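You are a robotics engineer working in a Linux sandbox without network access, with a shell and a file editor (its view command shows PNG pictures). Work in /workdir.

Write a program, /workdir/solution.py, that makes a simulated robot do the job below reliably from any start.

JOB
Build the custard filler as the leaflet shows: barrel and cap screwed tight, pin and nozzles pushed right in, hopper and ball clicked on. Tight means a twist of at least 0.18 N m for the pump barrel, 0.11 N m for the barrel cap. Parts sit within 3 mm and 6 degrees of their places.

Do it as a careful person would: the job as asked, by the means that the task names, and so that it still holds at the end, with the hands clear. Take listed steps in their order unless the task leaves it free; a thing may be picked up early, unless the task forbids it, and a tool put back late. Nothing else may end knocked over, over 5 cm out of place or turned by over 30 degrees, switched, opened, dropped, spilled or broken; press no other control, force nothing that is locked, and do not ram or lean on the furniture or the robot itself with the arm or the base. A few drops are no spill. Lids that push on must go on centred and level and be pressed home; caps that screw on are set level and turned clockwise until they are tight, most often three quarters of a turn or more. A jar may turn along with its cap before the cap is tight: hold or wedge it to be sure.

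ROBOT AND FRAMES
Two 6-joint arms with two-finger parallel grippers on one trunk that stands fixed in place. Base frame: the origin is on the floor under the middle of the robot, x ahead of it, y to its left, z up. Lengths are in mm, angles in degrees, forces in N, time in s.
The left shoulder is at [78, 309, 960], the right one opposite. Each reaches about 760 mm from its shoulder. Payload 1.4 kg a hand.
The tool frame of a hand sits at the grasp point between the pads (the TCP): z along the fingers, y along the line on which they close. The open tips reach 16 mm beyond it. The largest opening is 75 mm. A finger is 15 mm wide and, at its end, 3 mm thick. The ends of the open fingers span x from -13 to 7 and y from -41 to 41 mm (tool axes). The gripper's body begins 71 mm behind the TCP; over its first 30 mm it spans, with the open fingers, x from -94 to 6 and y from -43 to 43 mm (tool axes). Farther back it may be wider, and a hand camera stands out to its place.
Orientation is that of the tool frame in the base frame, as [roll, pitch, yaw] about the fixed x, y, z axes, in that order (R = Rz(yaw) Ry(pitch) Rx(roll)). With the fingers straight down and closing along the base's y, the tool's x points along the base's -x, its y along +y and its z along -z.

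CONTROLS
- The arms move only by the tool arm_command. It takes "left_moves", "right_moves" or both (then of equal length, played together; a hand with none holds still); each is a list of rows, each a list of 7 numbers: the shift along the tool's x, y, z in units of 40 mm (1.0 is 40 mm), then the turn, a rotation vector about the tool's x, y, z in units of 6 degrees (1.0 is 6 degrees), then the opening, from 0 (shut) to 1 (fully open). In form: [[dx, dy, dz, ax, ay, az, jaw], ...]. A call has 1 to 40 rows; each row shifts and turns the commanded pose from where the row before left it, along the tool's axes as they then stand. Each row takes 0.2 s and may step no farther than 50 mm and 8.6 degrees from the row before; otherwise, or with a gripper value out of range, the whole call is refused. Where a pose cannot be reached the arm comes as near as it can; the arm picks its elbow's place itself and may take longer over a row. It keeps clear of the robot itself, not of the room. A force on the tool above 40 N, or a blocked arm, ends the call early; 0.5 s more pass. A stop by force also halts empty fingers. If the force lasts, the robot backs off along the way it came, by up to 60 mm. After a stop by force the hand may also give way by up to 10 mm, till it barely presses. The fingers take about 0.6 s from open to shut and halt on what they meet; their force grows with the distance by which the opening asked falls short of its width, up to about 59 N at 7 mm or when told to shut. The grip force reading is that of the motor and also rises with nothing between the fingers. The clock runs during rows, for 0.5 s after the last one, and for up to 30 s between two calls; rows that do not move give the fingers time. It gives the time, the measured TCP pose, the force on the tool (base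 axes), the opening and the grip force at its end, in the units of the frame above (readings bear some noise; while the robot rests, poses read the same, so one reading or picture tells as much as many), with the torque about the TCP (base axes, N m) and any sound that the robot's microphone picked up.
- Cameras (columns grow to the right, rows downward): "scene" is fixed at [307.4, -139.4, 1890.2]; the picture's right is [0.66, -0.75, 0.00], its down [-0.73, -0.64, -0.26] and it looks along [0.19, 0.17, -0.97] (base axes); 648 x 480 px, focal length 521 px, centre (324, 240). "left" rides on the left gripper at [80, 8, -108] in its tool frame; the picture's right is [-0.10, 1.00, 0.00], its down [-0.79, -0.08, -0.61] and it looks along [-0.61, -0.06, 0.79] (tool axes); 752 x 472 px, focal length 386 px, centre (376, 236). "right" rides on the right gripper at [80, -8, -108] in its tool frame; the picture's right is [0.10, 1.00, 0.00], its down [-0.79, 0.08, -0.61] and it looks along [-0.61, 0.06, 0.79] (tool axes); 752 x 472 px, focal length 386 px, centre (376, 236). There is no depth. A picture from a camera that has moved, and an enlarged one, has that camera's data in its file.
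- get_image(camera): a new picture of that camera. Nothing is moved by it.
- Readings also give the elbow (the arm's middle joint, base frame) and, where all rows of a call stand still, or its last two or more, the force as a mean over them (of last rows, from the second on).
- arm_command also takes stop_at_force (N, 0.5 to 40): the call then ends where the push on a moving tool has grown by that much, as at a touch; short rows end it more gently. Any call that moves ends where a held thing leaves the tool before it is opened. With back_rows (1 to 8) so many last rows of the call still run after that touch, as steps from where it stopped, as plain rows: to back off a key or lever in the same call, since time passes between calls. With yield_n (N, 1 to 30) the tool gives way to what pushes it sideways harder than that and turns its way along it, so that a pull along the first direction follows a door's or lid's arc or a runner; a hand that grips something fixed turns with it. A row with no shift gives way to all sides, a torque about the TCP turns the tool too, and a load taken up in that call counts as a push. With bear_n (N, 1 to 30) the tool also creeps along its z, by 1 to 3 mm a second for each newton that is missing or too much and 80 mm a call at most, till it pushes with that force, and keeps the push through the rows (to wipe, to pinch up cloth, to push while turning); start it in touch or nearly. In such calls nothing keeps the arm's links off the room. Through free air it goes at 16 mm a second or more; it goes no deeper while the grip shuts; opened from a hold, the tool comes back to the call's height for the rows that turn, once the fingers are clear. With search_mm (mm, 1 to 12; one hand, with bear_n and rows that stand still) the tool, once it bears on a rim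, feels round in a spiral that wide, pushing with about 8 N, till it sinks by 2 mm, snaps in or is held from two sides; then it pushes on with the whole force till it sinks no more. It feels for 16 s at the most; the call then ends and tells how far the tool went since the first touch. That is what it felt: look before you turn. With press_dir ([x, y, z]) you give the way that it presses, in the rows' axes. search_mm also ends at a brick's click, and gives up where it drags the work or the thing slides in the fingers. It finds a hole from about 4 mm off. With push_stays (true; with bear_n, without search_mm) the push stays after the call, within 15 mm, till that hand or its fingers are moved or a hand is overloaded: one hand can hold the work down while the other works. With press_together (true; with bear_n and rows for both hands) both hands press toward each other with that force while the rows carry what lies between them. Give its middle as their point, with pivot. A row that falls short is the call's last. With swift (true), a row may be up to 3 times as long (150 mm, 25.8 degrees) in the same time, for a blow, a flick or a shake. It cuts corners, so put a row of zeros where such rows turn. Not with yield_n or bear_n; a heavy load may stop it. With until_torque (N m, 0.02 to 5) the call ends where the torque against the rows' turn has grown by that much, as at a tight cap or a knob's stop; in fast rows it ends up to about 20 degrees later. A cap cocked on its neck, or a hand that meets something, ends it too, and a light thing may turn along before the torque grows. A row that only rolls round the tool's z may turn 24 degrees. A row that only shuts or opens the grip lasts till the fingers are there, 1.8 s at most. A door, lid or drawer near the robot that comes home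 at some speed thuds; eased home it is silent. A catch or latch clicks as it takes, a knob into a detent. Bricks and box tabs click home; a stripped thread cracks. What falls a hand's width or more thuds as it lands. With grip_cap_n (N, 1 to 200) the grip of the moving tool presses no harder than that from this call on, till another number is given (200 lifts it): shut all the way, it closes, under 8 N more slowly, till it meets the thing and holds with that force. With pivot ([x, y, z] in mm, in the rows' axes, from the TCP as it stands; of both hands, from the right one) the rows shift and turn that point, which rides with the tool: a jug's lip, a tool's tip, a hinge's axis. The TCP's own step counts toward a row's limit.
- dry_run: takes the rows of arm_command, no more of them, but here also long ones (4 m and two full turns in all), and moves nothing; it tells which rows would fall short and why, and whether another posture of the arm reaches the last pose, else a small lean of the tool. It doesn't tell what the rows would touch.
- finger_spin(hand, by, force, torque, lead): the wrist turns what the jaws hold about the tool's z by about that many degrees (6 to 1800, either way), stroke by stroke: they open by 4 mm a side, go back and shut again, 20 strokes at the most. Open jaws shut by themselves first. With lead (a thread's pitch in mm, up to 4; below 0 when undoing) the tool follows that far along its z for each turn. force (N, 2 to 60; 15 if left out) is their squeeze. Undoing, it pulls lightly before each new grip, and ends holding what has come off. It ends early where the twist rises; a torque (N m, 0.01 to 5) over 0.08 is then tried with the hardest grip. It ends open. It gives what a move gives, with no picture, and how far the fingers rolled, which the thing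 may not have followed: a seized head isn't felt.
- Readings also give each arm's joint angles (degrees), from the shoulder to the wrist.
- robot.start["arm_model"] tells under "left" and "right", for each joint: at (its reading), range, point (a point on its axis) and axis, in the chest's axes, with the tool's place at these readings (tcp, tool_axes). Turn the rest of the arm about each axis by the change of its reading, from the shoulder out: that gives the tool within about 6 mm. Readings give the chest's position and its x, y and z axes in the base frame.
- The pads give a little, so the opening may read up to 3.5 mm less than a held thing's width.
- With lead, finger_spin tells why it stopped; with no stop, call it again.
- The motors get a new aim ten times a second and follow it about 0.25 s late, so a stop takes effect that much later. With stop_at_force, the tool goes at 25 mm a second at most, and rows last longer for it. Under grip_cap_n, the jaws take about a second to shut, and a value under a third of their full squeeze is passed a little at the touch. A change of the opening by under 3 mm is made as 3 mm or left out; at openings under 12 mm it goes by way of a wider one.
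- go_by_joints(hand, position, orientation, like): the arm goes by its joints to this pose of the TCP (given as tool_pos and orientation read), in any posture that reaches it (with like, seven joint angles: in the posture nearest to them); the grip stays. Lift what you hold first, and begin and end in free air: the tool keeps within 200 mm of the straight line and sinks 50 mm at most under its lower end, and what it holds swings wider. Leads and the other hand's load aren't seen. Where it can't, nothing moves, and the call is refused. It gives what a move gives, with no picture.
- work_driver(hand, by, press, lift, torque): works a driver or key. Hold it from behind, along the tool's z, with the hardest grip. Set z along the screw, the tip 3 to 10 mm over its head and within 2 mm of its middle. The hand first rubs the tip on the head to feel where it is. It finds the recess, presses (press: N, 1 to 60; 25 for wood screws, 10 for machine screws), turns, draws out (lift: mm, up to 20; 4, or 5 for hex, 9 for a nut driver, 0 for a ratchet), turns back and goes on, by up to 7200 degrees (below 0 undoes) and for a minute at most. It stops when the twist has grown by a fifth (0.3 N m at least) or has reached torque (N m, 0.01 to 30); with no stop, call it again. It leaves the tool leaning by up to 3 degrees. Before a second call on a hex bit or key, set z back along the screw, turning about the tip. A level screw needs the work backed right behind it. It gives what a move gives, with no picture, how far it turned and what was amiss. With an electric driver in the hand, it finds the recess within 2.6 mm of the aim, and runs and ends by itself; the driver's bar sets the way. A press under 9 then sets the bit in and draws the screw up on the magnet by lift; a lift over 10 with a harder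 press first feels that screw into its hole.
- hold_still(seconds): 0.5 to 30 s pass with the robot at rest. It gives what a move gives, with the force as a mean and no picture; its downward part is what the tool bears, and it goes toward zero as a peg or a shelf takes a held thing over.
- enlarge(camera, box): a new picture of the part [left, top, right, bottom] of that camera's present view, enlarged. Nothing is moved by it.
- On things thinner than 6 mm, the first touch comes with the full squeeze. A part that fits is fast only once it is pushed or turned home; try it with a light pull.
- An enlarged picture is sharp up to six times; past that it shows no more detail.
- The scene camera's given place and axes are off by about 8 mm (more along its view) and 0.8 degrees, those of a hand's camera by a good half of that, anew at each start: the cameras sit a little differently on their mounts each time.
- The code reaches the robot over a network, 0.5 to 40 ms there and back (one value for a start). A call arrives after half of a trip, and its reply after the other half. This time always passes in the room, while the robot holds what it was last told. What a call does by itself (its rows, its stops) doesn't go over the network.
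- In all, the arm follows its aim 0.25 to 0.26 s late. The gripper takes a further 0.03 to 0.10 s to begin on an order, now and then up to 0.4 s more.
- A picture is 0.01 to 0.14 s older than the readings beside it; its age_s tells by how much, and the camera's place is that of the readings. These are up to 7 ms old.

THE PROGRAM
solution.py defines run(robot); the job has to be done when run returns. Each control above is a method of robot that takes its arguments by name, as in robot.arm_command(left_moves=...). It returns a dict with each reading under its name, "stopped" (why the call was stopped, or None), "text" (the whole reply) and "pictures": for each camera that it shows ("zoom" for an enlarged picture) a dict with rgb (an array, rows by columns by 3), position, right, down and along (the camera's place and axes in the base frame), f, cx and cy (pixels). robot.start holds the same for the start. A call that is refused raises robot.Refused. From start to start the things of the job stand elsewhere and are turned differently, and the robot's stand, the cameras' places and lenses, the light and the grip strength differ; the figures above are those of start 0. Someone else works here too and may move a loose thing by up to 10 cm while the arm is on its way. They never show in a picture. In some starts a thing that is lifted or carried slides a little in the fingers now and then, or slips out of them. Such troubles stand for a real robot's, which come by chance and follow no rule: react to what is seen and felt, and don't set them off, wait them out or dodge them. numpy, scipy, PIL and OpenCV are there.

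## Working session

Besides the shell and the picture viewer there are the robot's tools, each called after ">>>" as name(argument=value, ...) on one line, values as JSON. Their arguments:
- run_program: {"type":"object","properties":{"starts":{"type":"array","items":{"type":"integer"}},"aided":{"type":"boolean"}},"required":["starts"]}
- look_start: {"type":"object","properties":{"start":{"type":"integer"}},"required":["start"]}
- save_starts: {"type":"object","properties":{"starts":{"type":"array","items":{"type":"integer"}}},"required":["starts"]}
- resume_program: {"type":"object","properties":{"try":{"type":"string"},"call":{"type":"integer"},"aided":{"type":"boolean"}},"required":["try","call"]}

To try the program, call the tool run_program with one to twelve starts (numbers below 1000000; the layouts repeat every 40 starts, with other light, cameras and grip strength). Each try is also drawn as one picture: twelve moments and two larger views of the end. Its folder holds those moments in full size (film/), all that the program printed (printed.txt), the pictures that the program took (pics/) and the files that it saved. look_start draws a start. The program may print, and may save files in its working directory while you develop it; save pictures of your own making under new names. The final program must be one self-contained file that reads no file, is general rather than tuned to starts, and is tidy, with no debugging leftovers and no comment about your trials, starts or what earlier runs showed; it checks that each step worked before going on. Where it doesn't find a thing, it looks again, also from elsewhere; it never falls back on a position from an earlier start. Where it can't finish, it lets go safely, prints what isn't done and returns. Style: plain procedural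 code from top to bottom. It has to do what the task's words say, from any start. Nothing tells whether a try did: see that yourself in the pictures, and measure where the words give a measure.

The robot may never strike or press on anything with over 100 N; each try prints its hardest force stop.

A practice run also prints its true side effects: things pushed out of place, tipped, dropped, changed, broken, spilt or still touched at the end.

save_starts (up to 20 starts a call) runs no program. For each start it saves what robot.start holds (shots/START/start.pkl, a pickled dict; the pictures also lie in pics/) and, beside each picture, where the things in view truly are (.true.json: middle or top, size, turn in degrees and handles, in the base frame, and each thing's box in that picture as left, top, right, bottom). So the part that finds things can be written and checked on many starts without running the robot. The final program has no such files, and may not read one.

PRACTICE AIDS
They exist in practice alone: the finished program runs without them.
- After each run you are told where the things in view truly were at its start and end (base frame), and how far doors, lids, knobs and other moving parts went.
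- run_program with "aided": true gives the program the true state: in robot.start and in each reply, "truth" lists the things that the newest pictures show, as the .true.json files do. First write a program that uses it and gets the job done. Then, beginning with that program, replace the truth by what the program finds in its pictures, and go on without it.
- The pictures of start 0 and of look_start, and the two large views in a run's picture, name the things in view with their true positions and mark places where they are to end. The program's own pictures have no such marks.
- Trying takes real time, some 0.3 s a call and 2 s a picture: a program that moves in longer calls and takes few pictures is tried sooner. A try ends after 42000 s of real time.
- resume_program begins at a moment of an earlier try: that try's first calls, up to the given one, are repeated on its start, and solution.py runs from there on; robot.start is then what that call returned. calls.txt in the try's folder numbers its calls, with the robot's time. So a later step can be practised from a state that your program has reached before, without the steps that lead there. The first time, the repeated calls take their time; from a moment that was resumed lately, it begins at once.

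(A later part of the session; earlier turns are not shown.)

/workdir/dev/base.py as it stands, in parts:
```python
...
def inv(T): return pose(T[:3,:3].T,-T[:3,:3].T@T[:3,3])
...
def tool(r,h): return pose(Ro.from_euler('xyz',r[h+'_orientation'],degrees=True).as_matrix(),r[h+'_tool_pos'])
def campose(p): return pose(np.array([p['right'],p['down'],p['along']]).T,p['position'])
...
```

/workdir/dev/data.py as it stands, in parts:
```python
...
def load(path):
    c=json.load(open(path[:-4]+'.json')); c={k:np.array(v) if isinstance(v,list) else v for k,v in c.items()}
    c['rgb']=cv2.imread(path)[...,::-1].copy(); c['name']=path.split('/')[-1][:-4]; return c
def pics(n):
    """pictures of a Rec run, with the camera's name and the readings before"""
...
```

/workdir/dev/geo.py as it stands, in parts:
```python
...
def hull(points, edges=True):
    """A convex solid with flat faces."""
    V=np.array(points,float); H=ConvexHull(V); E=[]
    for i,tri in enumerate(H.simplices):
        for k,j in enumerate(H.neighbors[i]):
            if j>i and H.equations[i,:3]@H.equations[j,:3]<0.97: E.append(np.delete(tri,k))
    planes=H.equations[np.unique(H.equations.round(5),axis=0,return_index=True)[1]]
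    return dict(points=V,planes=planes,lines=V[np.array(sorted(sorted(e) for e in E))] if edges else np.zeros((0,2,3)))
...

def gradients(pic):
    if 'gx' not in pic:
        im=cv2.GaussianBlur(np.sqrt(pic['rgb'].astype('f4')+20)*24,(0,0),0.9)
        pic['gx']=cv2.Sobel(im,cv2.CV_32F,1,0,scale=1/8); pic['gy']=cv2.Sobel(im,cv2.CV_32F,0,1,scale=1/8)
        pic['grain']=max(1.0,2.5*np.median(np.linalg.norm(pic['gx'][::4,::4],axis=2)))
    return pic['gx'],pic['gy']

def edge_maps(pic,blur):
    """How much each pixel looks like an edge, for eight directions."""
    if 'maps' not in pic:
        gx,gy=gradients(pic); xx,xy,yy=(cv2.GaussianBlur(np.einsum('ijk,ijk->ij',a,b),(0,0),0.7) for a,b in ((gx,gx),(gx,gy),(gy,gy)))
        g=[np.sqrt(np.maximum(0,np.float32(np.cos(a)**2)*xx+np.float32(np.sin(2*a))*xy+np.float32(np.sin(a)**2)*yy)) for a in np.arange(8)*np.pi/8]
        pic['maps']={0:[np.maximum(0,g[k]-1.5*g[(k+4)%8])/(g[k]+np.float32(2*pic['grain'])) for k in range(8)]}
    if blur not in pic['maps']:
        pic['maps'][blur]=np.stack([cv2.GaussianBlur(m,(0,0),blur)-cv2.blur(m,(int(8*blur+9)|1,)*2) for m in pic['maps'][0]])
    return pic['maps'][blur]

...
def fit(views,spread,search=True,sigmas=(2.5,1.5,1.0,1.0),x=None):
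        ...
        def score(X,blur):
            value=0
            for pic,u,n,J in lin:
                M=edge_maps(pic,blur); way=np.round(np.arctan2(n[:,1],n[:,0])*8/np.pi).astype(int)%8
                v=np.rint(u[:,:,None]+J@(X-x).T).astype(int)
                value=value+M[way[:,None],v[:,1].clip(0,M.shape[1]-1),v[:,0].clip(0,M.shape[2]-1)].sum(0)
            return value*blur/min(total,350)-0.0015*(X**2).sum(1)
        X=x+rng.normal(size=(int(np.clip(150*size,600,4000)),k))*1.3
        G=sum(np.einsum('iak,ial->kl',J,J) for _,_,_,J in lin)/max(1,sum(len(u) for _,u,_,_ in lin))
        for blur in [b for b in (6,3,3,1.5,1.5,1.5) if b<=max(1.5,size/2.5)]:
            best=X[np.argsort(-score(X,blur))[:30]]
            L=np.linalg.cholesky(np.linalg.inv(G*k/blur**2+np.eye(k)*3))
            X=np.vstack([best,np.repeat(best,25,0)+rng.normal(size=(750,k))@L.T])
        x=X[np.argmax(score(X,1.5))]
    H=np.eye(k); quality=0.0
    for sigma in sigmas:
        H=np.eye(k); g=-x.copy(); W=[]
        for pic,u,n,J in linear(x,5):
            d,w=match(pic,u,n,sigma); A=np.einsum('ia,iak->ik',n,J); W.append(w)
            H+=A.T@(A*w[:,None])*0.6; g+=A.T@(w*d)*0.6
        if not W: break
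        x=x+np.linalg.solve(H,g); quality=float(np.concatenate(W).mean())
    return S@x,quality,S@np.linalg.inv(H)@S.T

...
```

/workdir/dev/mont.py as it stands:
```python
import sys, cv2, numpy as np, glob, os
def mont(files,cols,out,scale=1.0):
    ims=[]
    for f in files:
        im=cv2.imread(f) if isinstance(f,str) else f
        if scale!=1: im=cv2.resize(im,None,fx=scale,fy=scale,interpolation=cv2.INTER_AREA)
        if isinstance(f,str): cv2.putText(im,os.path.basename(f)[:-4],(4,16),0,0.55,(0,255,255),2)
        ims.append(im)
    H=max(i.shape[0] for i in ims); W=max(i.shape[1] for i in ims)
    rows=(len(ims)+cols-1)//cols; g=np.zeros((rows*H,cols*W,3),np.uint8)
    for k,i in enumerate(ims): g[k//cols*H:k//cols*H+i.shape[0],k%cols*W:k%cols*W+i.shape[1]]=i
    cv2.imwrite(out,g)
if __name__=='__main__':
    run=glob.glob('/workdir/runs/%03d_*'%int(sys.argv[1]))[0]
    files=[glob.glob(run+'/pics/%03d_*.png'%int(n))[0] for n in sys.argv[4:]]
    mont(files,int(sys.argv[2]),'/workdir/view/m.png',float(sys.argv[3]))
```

View /workdir/view/m.png

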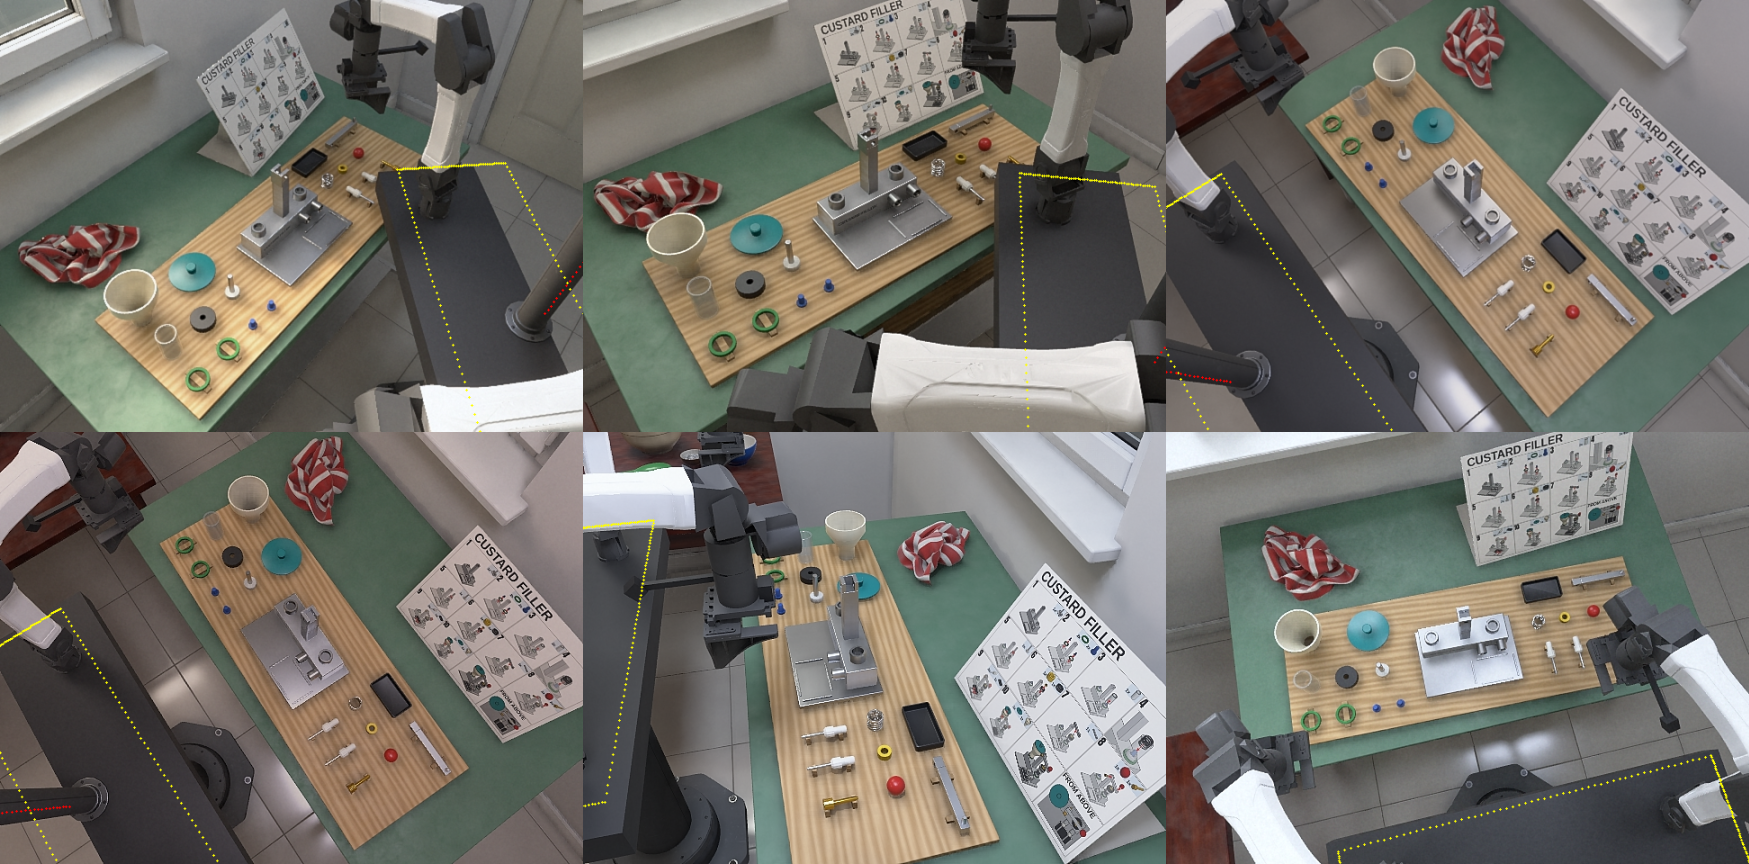

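```bash
mkdir -p /workdir/dev/src; cd /workdir/dev/src; cat > a_geometry.py <<'E'
"""Builds the custard filler of the leaflet.

The hand cameras find each part by laying a model's edges on the picture. The same fit, with the part in the
fingers and its seat in one view, steers it in, and afterwards tells whether it is home.

Lengths are in mm, angles in degrees, forces in N and torques in N m. Poses are 4 x 4 matrices. The body's frame
has its origin on the board under the post, x toward the pump, y away from the nozzles and z up.
"""
import cv2
import numpy as np
from scipy.optimize import least_squares
from scipy.spatial import ConvexHull
from scipy.spatial.transform import Rotation


class Trouble(Exception):
    """Something did not go as planned."""


# ---------------------------------------------------------------- poses

X, Y, Z = np.eye(3)


def pose(rotation, position):
    result = np.zeros(np.broadcast_shapes(np.shape(rotation)[:-2], np.shape(position)[:-1]) + (4, 4))
    result[..., :3, :3], result[..., :3, 3], result[..., 3, 3] = rotation, position, 1
    return result


def shift(position):
    return pose(np.eye(3), position)


def turn(axis, angle=1.0):
    """A turn about an axis through the origin; a list of angles gives a list of poses."""
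    return pose(Rotation.from_rotvec(np.multiply.outer(angle, axis), degrees=True).as_matrix(), np.zeros(3))


def inverse(frame):
    back = np.swapaxes(frame[..., :3, :3], -1, -2)
    return pose(back, -(back @ frame[..., :3, 3:])[..., 0])


def carried(frame, points):
    """The points of a frame, given in the frame that holds it."""
    return np.asarray(points, float) @ frame[:3, :3].T + frame[:3, 3]


def twist(numbers):
    """The pose of a shift and a rotation vector."""
    return shift(numbers[:3]) @ turn(numbers[3:6])


def untwist(frame):
    return np.concatenate([frame[..., :3, 3], Rotation.from_matrix(frame[..., :3, :3]).as_rotvec(degrees=True)], -1)


def pointing(heading, tilt):
    """The tool with its fingers tilted from straight down toward a heading, the camera behind them."""
    return turn(Z, heading) @ turn(Y, 180 - tilt)


def length(vector):
    return np.linalg.norm(vector, axis=-1)


# ---------------------------------------------------------------- shapes: lists of convex or turned solids

def hull(corners, edges=True):
    """A convex solid with flat faces."""
    corners = np.array(corners, float)
    skin = ConvexHull(corners)
    lines = sorted(sorted(np.delete(face, k)) for i, face in enumerate(skin.simplices)
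                   for k, j in enumerate(skin.neighbors[i])
                   if edges and j > i and skin.equations[i, :3] @ skin.equations[j, :3] < 0.97)
    return dict(frame=np.eye(4), planes=np.unique(skin.equations.round(5), axis=0), lines=corners[lines or []],
                middle=corners.mean(0), radius=length(corners - corners.mean(0)).max(), opaque=True)


def box(x0, x1, y0, y1, z0, z1, edges=True):
    return hull([[x, y, z] for x in (x0, x1) for y in (y0, y1) for z in (z0, z1)], edges)


def lathe(profile, frame=np.eye(4), opaque=True):
    """A solid turned about z from (radius, height) corners; a third entry marks a corner that shows no edge."""
    profile = np.array([(*corner, 0)[:3] for corner in profile], float)
    section = np.vstack([profile[:, :2] + nudge for nudge in ([0, 0], [-0.01, 0], [0, 0.01])])
    section[section[:, 0] <= 0, 0] = -50
    low, high = profile[:, 1].min(), profile[:, 1].max()
    return dict(frame=frame, profile=profile, section=ConvexHull(section).equations, middle=Z * (low + high) / 2,
                radius=np.hypot(profile[:, 0].max(), (high - low) / 2), opaque=opaque)


def tube(outer, inner, low, high, frame=np.eye(4), opaque=True):
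    return lathe([(inner, low), (outer, low), (outer, high), (inner, high), (inner, low, 1)], frame, opaque)


def placed(shape, frame):
    return [{**solid, 'frame': frame @ solid['frame']} for solid in shape]


def distance(shape, points, far=60):
    """About how far the points lie outside a shape, up to far; below zero inside it."""
    flat = points.reshape(-1, 3)
    result = np.full(len(flat), float(far))
    for solid in shape:
        offset = flat - carried(solid['frame'], solid['middle'])
        near = np.flatnonzero(np.einsum('ij,ij->i', offset, offset) < (solid['radius'] + far) ** 2)
        local = carried(inverse(solid['frame']), flat[near])
        if 'planes' in solid:
            outside = local @ solid['planes'][:, :3].T + solid['planes'][:, 3]
        else:
            outside = np.c_[length(local[:, :2]), local[:, 2]] @ solid['section'][:, :2].T + solid['section'][:, 2]
        result[near] = np.minimum(result[near], outside.max(1))
    return result.reshape(points.shape[:-1])


def outline(shape, eye, step):
    """Points along the edges of a shape as seen from eye, and the directions of those edges."""
    points, directions = [np.zeros((0, 3))], [np.zeros((0, 3))]
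    for solid in shape:
        frame, lines = solid['frame'], list(solid.get('lines', []))
        if 'profile' in solid:
            local = carried(inverse(frame), eye)
            for radius, height, smooth in solid['profile']:
                if radius > 0 and not smooth:
                    angles = np.linspace(0, 2 * np.pi, int(2 * np.pi * radius / step) + 4)[1:]
                    cos, sin = np.cos(angles), np.sin(angles)
                    points.append(carried(frame, np.c_[radius * cos, radius * sin, height + 0 * cos]))
                    directions.append(np.c_[-sin, cos, 0 * cos] @ frame[:3, :3].T)
            for (r0, z0, _), (r1, z1, _) in zip(solid['profile'], solid['profile'][1:]):
                graze = (r0 + (r1 - r0) / (z1 - z0) * (local[2] - z0)) / length(local[:2]) if z1 > z0 + 0.3 else 1
                if abs(graze) < 1:
                    for angle in np.arctan2(local[1], local[0]) + np.array([1, -1]) * np.arccos(graze):
                        lines.append([[r * np.cos(angle), r * np.sin(angle), z] for r, z in ((r0, z0), (r1, z1))])
        for line in lines:
            start, end = carried(frame, line)
            count = max(1, int(length(end - start) / step))
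            points.append(start + np.outer((np.arange(count) + 0.5) / count, end - start))
            directions.append(np.tile((end - start) / length(end - start), (count, 1)))
    return np.vstack(points), np.vstack(directions)


def hidden(shape, points, eye, slack):
    """Which points a shape hides from eye, when it is shrunk by slack (or grown, if that is below zero)."""
    result = np.zeros(len(points), bool)
    span = length(eye - points)
    rays = (points - eye) / span[:, None]
    for solid in shape:
        middle = carried(solid['frame'], solid['middle']) - eye
        near = np.flatnonzero(middle @ middle - (rays @ middle) ** 2 < (solid['radius'] + 3) ** 2)
        if not solid['opaque'] or not len(near):
            continue
        back = inverse(solid['frame'])
        p = carried(back, points[near])
        v = carried(back, eye) - p
        with np.errstate(divide='ignore', invalid='ignore'):
            if 'planes' in solid:
                speed = v @ solid['planes'][:, :3].T
                t = -(p @ solid['planes'][:, :3].T + solid['planes'][:, 3] + slack) / speed
                result[near] |= np.where(speed < 0, t, 0).max(1).clip(0) < np.where(speed >= 0, t, 1).min(1).clip(None, 1)
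                continue
            first = max(6 * slack, 0) / span[near]
            for (r0, z0, _), (r1, z1, _) in zip(solid['profile'], solid['profile'][1:]):
                if z0 == z1:
                    t = (z0 - p[:, 2]) / v[:, 2]
                    r = length(p[:, :2] + t[:, None] * v[:, :2])
                    result[near] |= (t > first) & (t < 1) & (r >= min(r0, r1)) & (r < max(r0, r1) - slack)
                    continue
                k = (r1 - r0) / (z1 - z0)
                r = r0 + k * (p[:, 2] - z0) - slack * np.sign(z1 - z0) * np.hypot(1, k)
                a = v[:, 0] ** 2 + v[:, 1] ** 2 - (k * v[:, 2]) ** 2
                b = p[:, 0] * v[:, 0] + p[:, 1] * v[:, 1] - r * k * v[:, 2]
                root = np.sqrt(b * b - a * (p[:, 0] ** 2 + p[:, 1] ** 2 - r * r))
                for t in ((-b - root) / a, (-b + root) / a):
                    z = p[:, 2] + t * v[:, 2]
                    result[near] |= (t > first) & (t < 1) & (z > min(z0, z1)) & (z < max(z0, z1))
    return result


E
cat > b_kit.py <<'E'
# ---------------------------------------------------------------- the kit

ALONG_Y = turn(X, -90)
INLET, PUMP = -80, 70
BODY = [
    box(-119.4, 124, -129, 39.2, 0.5, 11.6), box(-109.6, 103.9, -31, 31, 11.6, 61.5),
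    *[lathe([(16.9, 61.5), (16.9, 79, 1), (15.6, 82), (11.8, 82), (11.8, 68, 1), (0, 68)], shift([x, 0, 0]))
      for x in (INLET, PUMP)],
    *[lathe([(0, -31), (8.9, -31, 1), (8.9, -56), (11.2, -56), (11.2, -31)], shift([x, 0, 43.6]) @ ALONG_Y)
      for x in (35, 85)],
    box(-11.8, 11.8, -15.7, 15.7, 61.5, 185.6), box(-15, -11.8, -15.7, 15.7, 170.6, 206),
    box(-11.8, 11.8, -15.7, -8.7, 185.6, 206), box(-11.8, 11.8, 8.7, 15.7, 185.6, 206),
    lathe([(5, -15.7)], shift([0, 0, 194]) @ ALONG_Y)]

# Upright parts have their origin in the middle of their foot, the handle in its hole, and the pin and the nozzles
# in the shoulder that seats, with y along the way in. rest: the origin's height over the board. axis: what the part
# is round about. colour: the logarithms of red / green, blue / green and brightness, each against the board's wood.
KIT = {
    'hopper': dict(rest=0, axis=Z, colour=(-0.17, 0.2, 0.0), shape=[
        lathe([(0, 0), (21.9, 0), (21.9, 32, 1)]),
        lathe([(0, 32), (21.9, 32, 1), (52.1, 82.4, 1), (52.1, 108.4), (49.4, 108.4), (49.4, 83, 1), (0, 83)])]),
    'lid': dict(rest=0, axis=Z, colour=(-1.1, 0.4, 0.0), shape=[
        lathe([(0, 7.6), (54, 7.6), (54, 10.3), (0, 12.5)]),
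        lathe([(0, 12.4), (9.9, 12.4), (11.7, 27.6), (10.1, 30), (0, 30)])]),
    'tray': dict(rest=0, axis=None, colour=(-0.15, 0.3, -1.2), shape=[
        *[hull([[x * s, y * t, z] for x, y in corners for z in (0.6, 17.3) for t in (1, -1)])
          for s in (1, -1) for corners in [((49.4, 27.2), (47.2, 27.2))]],
        *[box(-49.4, 49.4, y - 1.1, y + 1.1, 0.6, 17.3) for y in (26.1, -26.1)],
        box(-48, 48, -26, 26, 0.6, 2.5, edges=False)]),
    'handle': dict(rest=16, axis=None, colour=(-0.15, 0.3, -0.2), shape=[
        box(-10.7, 128, -7.7, 7.7, -7.8, 7.8), lathe([(3.9, 7.8), (3.9, 22.5), (0, 22.5)], shift([118.3, 0, 0])),
        *[lathe([(5, y)], ALONG_Y) for y in (-7.7, 7.7)]]),
    'cap': dict(rest=0, axis=Z, colour=(-0.15, 0.3, -1.2), shape=[tube(27.5, 6.6, 0.3, 17.8)]),
    'ball': dict(rest=0, axis=Z, colour=(1.1, 0.3, -0.8), shape=[
        lathe([(16.2 * np.cos(a), 14.6 + 16.2 * np.sin(a), 1) for a in np.radians(np.linspace(-60, 90, 16))])]),
    'ring': dict(rest=7, axis=Z, colour=(-0.7, -0.2, -0.3), shape=[tube(23.8, 18.3, 0.25, 7.8)]),
    'collar': dict(rest=0, axis=Z, colour=(0.0, -0.9, 0.0), shape=[tube(12.9, 6.6, 0.3, 13.6)]),
    'cone': dict(rest=0, axis=Z, colour=(-0.6, 1.0, -0.6), shape=[
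        lathe([(0, 0.3), (8, 0.3), (9.8, 3.5), (9.8, 5.7), (0, 5.7)]), lathe([(5.6, 5.7), (5.6, 24.6), (0, 24.6)])]),
    'pin': dict(rest=20, axis=Y, colour=(0.1, -0.7, -0.1), shape=[
        lathe([(0, -16.5), (8.7, -16.5), (8.7, 0), (0, 0)], ALONG_Y),
        lathe([(4, 0), (4, 37.2, 1), (1.8, 41.9), (0, 41.9)], ALONG_Y)]),
    'nozzle': dict(rest=20, axis=Y, colour=(-0.17, 0.3, 0.1), shape=[
        lathe([(0, -17.8), (5.7, -17.8), (9.9, -14), (9.9, 0), (0, 0)], ALONG_Y),
        lathe([(6.9, 0), (6.9, 22.9), (0, 22.9)], ALONG_Y),
        lathe([(0, -60.5), (1.8, -60.5), (2.9, -56, 1), (2.9, -17.8)], ALONG_Y)]),
    'piston': dict(rest=0, axis=Z, colour=(-0.17, 0.3, 0.1), shape=[
        lathe([(0, 0.3), (16.5, 0.3), (16.5, 13.8), (0, 13.8)]), lathe([(5.9, 13.8), (5.9, 72.7), (0, 72.7)])]),
    'spring': dict(rest=0, axis=Z, colour=(-0.15, 0.25, 0.0), shape=[
        tube(15.8, 13.4, z - 1.2, z + 1.2, opaque=False) for z in (1.3, 28.7)] + [
        lathe([(0, 2), (15.6, 2, 1), (15.6, 28, 1), (0, 28)], opaque=False)]),
    'barrel': dict(rest=0, axis=Z, colour=(-0.1, 0.2, 0.0), shape=[tube(21.8, 18.9, 0.2, 75, opaque=False)]),
}


def kind(name):
    return KIT[name.split()[0]]


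def filling(shape, low, high, count):
    """Points spread evenly over where the distance from a shape lies between low and high."""
    edges = outline(shape, np.array([300.0, 200, 100]), 3)[0]
    points = np.random.default_rng(0).uniform(edges.min(0) - max(high, 0), edges.max(0) + max(high, 0), (6000, 3))
    gap = distance(shape, points)
    return points[(gap > low) & (gap < high)][:count]


for part in KIT.values():
    part['inside'], part['around'] = filling(part['shape'], -99, -0.5, 24), filling(part['shape'], 6, 12, 24)
    part['skin'] = filling(part['shape'], -2, 0, 60)
    part['middle'] = part['skin'].mean(0)


E
cat > c_vision.py <<'E'
# ---------------------------------------------------------------- fitting shapes to pictures
# A picture carries its camera's pose in the base frame, and the shape of the hand that hides some of it.

def project(picture, points):
    local = carried(inverse(picture['pose']), points)
    scale = picture['f'] / np.maximum(local[..., 2:], 1e-3)
    return local[..., :2] * scale + [picture['cx'] - 0.5, picture['cy'] - 0.5]


def in_view(picture, points, blockers):
    pixels, eye = project(picture, points), picture['pose'][:3, 3]
    seen = ((pixels > 3) & (pixels < np.array(picture['rgb'].shape[1::-1]) - 4)).all(1)
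    seen[seen] = ~hidden(picture['hand'], points[seen], eye, -1.2)
    seen[seen] = ~hidden(blockers, points[seen], eye, 0.25)
    return seen


def visible_edges(picture, shape, blockers, spacing):
    """Points on the shape's edges that the picture should show, their pixels and the edges' normals there."""
    eye = picture['pose'][:3, 3]
    away = length(carried(shape[0]['frame'], shape[0]['middle']) - eye)
    points, directions = outline(shape, eye, spacing * max(away, 80) / picture['f'])
    seen = in_view(picture, points, shape + blockers)
    pixels = project(picture, points[seen])
    along = project(picture, points[seen] + 0.1 * directions[seen]) - pixels
    return points[seen], pixels, along[:, ::-1] * [-1, 1] / (length(along)[:, None] + 1e-9)


def gradients(picture):
    if 'gradients' not in picture:
        smooth = cv2.GaussianBlur(np.sqrt(picture['rgb'].astype('f4') + 20) * 24, (0, 0), 0.9)
        picture['gradients'] = [cv2.Sobel(smooth, cv2.CV_32F, k, 1 - k, scale=1 / 8) for k in (1, 0)]
        picture['grain'] = max(1.0, 2.5 * float(np.median(length(picture['gradients'][0][::4, ::4]))))
    return picture['gradients']


def edge_maps(picture, blur):
    """How much each pixel looks like an edge, for eight directions of its normal."""
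    if 'maps' not in picture:
        gx, gy = gradients(picture)
        xx, xy, yy = (cv2.GaussianBlur(np.einsum('ijk,ijk->ij', a, b), (0, 0), 0.7)
                      for a, b in ((gx, gx), (gx, gy), (gy, gy)))
        across = [np.sqrt(np.maximum(0, cos * cos * xx + 2 * cos * sin * xy + sin * sin * yy))
                  for angle in np.arange(8) * np.pi / 8 for cos, sin in [np.float32([np.cos(angle), np.sin(angle)])]]
        picture['maps'] = {0: [np.maximum(0, across[k] - 1.5 * across[k - 4]) / (across[k] + 2 * picture['grain'])
                               for k in range(8)]}
    maps = picture['maps']
    if blur not in maps:
        maps[blur] = np.stack([cv2.GaussianBlur(m, (0, 0), blur) - cv2.blur(m, (int(8 * blur + 9) | 1,) * 2)
                               for m in maps[0]])
    return maps[blur]


def edge_score(picture, pixels, normals, blur):
    """How well edge points lie on the picture's edges; the points run along the last axis but one."""
    maps = edge_maps(picture, blur)
    way = np.rint(np.arctan2(normals[..., 1], normals[..., 0]) * 8 / np.pi).astype(int) % 8
    at = np.rint(pixels.clip(0, np.array(maps.shape[:0:-1]) - 1)).astype(int)
    return maps[way, at[..., 1], at[..., 0]].sum(-1) * blur


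def match(picture, pixels, normals, sigma):
    """For each edge point: how far along its normal the picture's edge lies, and how sure that is (0 to 1)."""
    gx, gy = gradients(picture)
    steps = np.arange(-int(3 * sigma + 2.5), int(3 * sigma + 2.5) + 1)
    nx, ny, along, across = normals[:, :1], normals[:, 1:], 0, 0
    for side in (-1.5, 0, 1.5):
        x, y = np.float32(pixels[:, :1] + steps * nx + side * ny), np.float32(pixels[:, 1:] + steps * ny - side * nx)
        a, b = cv2.remap(gx, x, y, cv2.INTER_CUBIC), cv2.remap(gy, x, y, cv2.INTER_CUBIC)
        across = across + (a * nx[..., None] + b * ny[..., None]) / 3
        along = along + (a * ny[..., None] - b * nx[..., None]) / 3
    before, here, after = (length(across)[:, k:len(steps) - 2 + k] for k in range(3))
    peak = (here > before) & (here >= after)
    offset = steps[1:-1] + np.where(peak, 0.5 * (before - after) / np.minimum(before - 2 * here + after, -1e-6), 0)
    strength = np.maximum(0, here - 1.5 * length(along)[:, 1:-1]) ** 2 / (here ** 2 + (1.5 * picture['grain']) ** 2)
    weight = peak * strength * np.sqrt(here / (here.max(1)[:, None] + 1e-6)) * np.exp(-0.5 * (offset / sigma) ** 2)
    total = weight.sum(1)
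    return (weight * offset).sum(1) / (total + 1e-9), total / (total + 0.15)


def fit(pictures, shape, guess, frame, spread, blockers=()):
    """Moves a shape from a guessed pose until its edges lie on those of the pictures.

    spread tells how far off the guess may be: shifts along the axes of frame, then turns about them.
    Gives the pose and the share of its edges that were found.
    """
    spread = np.array(spread, float)

    def moved(x):
        return frame @ twist(x * spread) @ inverse(frame)

    def linearise(x, spacing):
        views, now = [], moved(x)
        nudges = [moved(x + 0.01 * unit) @ inverse(now) for unit in np.eye(6)]
        for picture in pictures:
            points, pixels, normals = visible_edges(picture, placed(shape, now @ guess), list(blockers), spacing)
            if len(points):
                slopes = np.stack([project(picture, carried(nudge, points)) - pixels for nudge in nudges], 2) / 0.01
                views.append((picture, pixels, normals, slopes))
        return views

    rng, x = np.random.default_rng(0), np.zeros(6)
    views = linearise(x, 5)
    total = sum(len(view[1]) for view in views)
    if total < 10:
        return guess, 0.0
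    metric = sum(np.einsum('iak,ial->kl', view[3], view[3]) for view in views) / total
    size = np.sqrt(np.trace(metric))
    views = [(picture, *(array[keep] for array in arrays)) for picture, *arrays in views
             for keep in [rng.random(len(arrays[0])) < 300 / total]]

    def best(trials, blur, count):
        score = sum(edge_score(picture, pixels + (trials @ slopes.reshape(-1, 6).T).reshape(len(trials), -1, 2),
                               normals, blur) for picture, pixels, normals, slopes in views)
        return trials[np.argsort(0.0015 * (trials ** 2).sum(1) - score / min(total, 300))[:count]]

    trials = rng.normal(size=(int(np.clip(120 * size, 500, 4000)), 6)) * 1.3 * (spread > 0)
    for blur in [b for b in (6, 3, 3, 1.5, 1.5, 1.5) if b <= max(1.5, size / 2.5)]:
        trials = best(trials, blur, 25)
        scatter = np.linalg.cholesky(np.linalg.inv(metric * 6 / blur ** 2 + 3 * np.eye(6)))
        trials = np.vstack([trials, np.repeat(trials, 20, 0) + rng.normal(size=(500, 6)) @ scatter.T * (spread > 0)])
    x, quality = best(trials, 1.5, 1)[0], 0.0
    for sigma in (2.5, 1.5, 1.0, 1.0):
        stiffness, pull, weights = np.eye(6), -x, []
        for picture, pixels, normals, slopes in linearise(x, 5):
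            offset, weight = match(picture, pixels, normals, sigma)
            rows = np.einsum('ia,iak->ik', normals, slopes)
            stiffness = stiffness + 0.4 * rows.T @ (rows * weight[:, None])
            pull = pull + 0.4 * rows.T @ (weight * offset)
            weights.extend(weight)
        x, quality = x + np.linalg.solve(stiffness, pull), sum(weights) / (len(weights) + 5)
    return moved(x) @ guess, quality


def peaks(places, scores, apart, count):
    """The indices of the best places that lie some way apart."""
    found, scores = [], scores.copy()
    while len(found) < count and scores.max() > 0:
        found.append(scores.argmax())
        scores[length(places - places[found[-1]]) < apart] = 0
    return found


def colours(picture, points):
    """The logarithms of red / green, blue / green and brightness where the picture shows the points."""
    if 'colours' not in picture:
        red, green, blue = np.log(cv2.GaussianBlur(picture['rgb'].astype('f4'), (0, 0), 1.2) + 12).transpose(2, 0, 1)
        picture['colours'] = np.dstack([red - green, blue - green, green])
    at = np.rint(project(picture, points).clip(0, np.array(picture['rgb'].shape[1::-1]) - 1)).astype(int)
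    return picture['colours'][at[..., 1], at[..., 0]]


E
cd ..; cat > build.py <<'E'
import glob
open('/workdir/dev/main.py','w').write(''.join(open(f).read() for f in sorted(glob.glob('/workdir/dev/src/*.py'))))
E
python3 build.py; cat > dv.py <<'E'
"""dev helpers on top of main"""
import cv2, numpy as np, main as m
from mont import mont
np.set_printoptions(precision=2,suppress=True,linewidth=200)
def draw(pic,items,blockers=(),im=None):
    im=np.ascontiguousarray(pic['rgb'][...,::-1]).copy() if im is None else im
    for shape,T in items:
        P,u,n=m.visible_edges(pic,m.placed(shape,T),list(blockers),5)
        if not len(P): continue
        d,w=m.match(pic,u,n,1.0)
        for p,ww in zip(u,w): cv2.circle(im,(int(p[0]*16),int(p[1]*16)),14,(0,255,0) if ww>0.5 else (0,0,255),-1,cv2.LINE_AA,4)
    return im
E
cat > col.py <<'E'
from dv import *
import pickle, data, body0, time
from base import campose, tool
P=data.pics(4); d,cams=pickle.load(open('all3.pkl','rb'))
L={}
for k in ('ring1','ring2','cone1','cone2','barrel','spring','piston','cap','collar','handle','pin','noz1','noz2','ball','tray','hopper','lid'):
    n={'noz1':'nozzle 1','noz2':'nozzle 2'}.get(k,k[:-1]+' '+k[-1] if k[-1] in '12' else k)
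    off={'handle':[-58.5,0,0],'pin':[0,29-41.9,0],'nozzle':[0,42-22.9,0]}.get(n.split()[0],[0,0,0])
    L[n]=m.shift(np.array([d[k+'_x'],d[k+'_y'],m.kind(n)['rest']])+off)
pickle.dump(L,open('layout.pkl','wb'))
H=[m.hull([[x,s*(37.5+y),z] for x,y,z in [(9,-1,18),(-15,-1,18),(9,5,18),(-15,5,18),(9,-1,-72),(-95,-1,-72),(9,40,-72),(-95,40,-72)]]) for s in (1,-1)]+[m.box(-95,8,-60,60,-120,-66)]
G=np.array([[x,y,0] for x in range(-440,450,20) for y in range(-170,120,20)],float)
res={}; ims=[]
for i in cams:
    if i=='scene': continue
    p=P[i]; p['pose']=m.inverse(m.shift([0,0,0])@cams[i]@m.shift([0,0,-0.7])); p['hand']=m.placed(H,p['pose']@m.inverse(campose(p))@tool(p['read'],p['cam']))
    al=m.BODY+sum((m.placed(m.kind(n)['shape'],T) for n,T in L.items()),[])
    wood=np.median(m.colours(p,G[m.in_view(p,G,m.BODY)]),0)
    for n,T in L.items():
        k=m.kind(n); ins=m.carried(T,k['inside']); oth=m.BODY+sum((m.placed(m.kind(o)['shape'],U) for o,U in L.items() if o!=n),[])
        if m.in_view(p,ins,oth).mean()>0.9:
            T2,q=m.fit([p],k['shape'],T,T@m.shift(k['middle']),[2,2,1,0,0,0 if k['axis'] is m.Z else 1],oth)
            res.setdefault(n.split()[0],[]).append((m.colours(p,ins)-wood,q,(T2-T)[:3,3]))
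    if i in (27,45,55,86,92,105): ims.append(draw(p,[(al,np.eye(4))])[::-1,::-1])
for n,r in res.items():
    c=np.vstack([a[0] for a in r]); print(n,len(r),np.median(c,0),c.std(0),'q',np.percentile([a[1] for a in r],[0,50,100]),np.median([a[2] for a in r],0))
mont(ims,3,'../view/m.png',0.85)
E
time python3 col.py
```

```text
ring 12 [-0.61 -0.27 -0.52] [0.12 0.11 0.37] q [0.54 0.74 0.8 ] [-0.11  0.51 -0.21]
cone 17 [-0.36  0.67 -0.89] [0.11 0.11 0.31] q [0.4  0.55 0.61] [ 0.01 -0.52  0.06]
spring 13 [-0.09  0.17 -0.09] [0.04 0.06 0.25] q [0.33 0.49 0.59] [-0.26  0.83 -0.55]
tray 4 [-0.12  0.21 -0.99] [0.06 0.08 0.38] q [0.6  0.64 0.67] [-0.35  1.   -0.58]
barrel 6 [-0.1   0.12 -0.1 ] [0.07 0.06 0.09] q [0.49 0.55 0.6 ] [-0.03  0.69  0.11]
piston 8 [-0.09  0.18 -0.04] [0.05 0.07 0.32] q [0.56 0.62 0.64] [-0.03  0.33 -0.1 ]
cap 6 [-0.1   0.19 -0.75] [0.06 0.09 0.54] q [0.7  0.75 0.76] [-0.18  0.74 -0.15]
collar 10 [ 0.07 -0.75 -0.25] [0.05 0.23 0.37] q [0.45 0.68 0.75] [-0.04  0.13 -0.3 ]
nozzle 14 [-0.12  0.19  0.2 ] [0.04 0.07 0.33] q [0.39 0.54 0.58] [ 0.08  0.15 -0.42]
hopper 5 [-0.06  0.04 -0.14] [0.04 0.07 0.23] q [0.59 0.69 0.73] [ 0.17 -0.14  0.04]
lid 6 [-0.71  0.24  0.1 ] [0.31 0.03 0.36] q [0.54 0.59 0.69] [-0.28  0.73  0.2 ]
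pin 5 [ 0.09 -0.55 -0.36] [0.09 0.29 0.32] q [0.35 0.55 0.6 ] [-0.25  0.56 -0.45]
ball 8 [ 0.8   0.15 -0.99] [0.19 0.12 0.36] q [0.57 0.6  0.64] [-0.12  0.24 -0.18]
handle 2 [-0.09  0.1  -0.22] [0.06 0.09 0.18] q [0.58 0.59 0.6 ] [-0.54 -0.21 -0.45]
real	0m5.338s
user	0m8.218s
sys	0m0.843s
```

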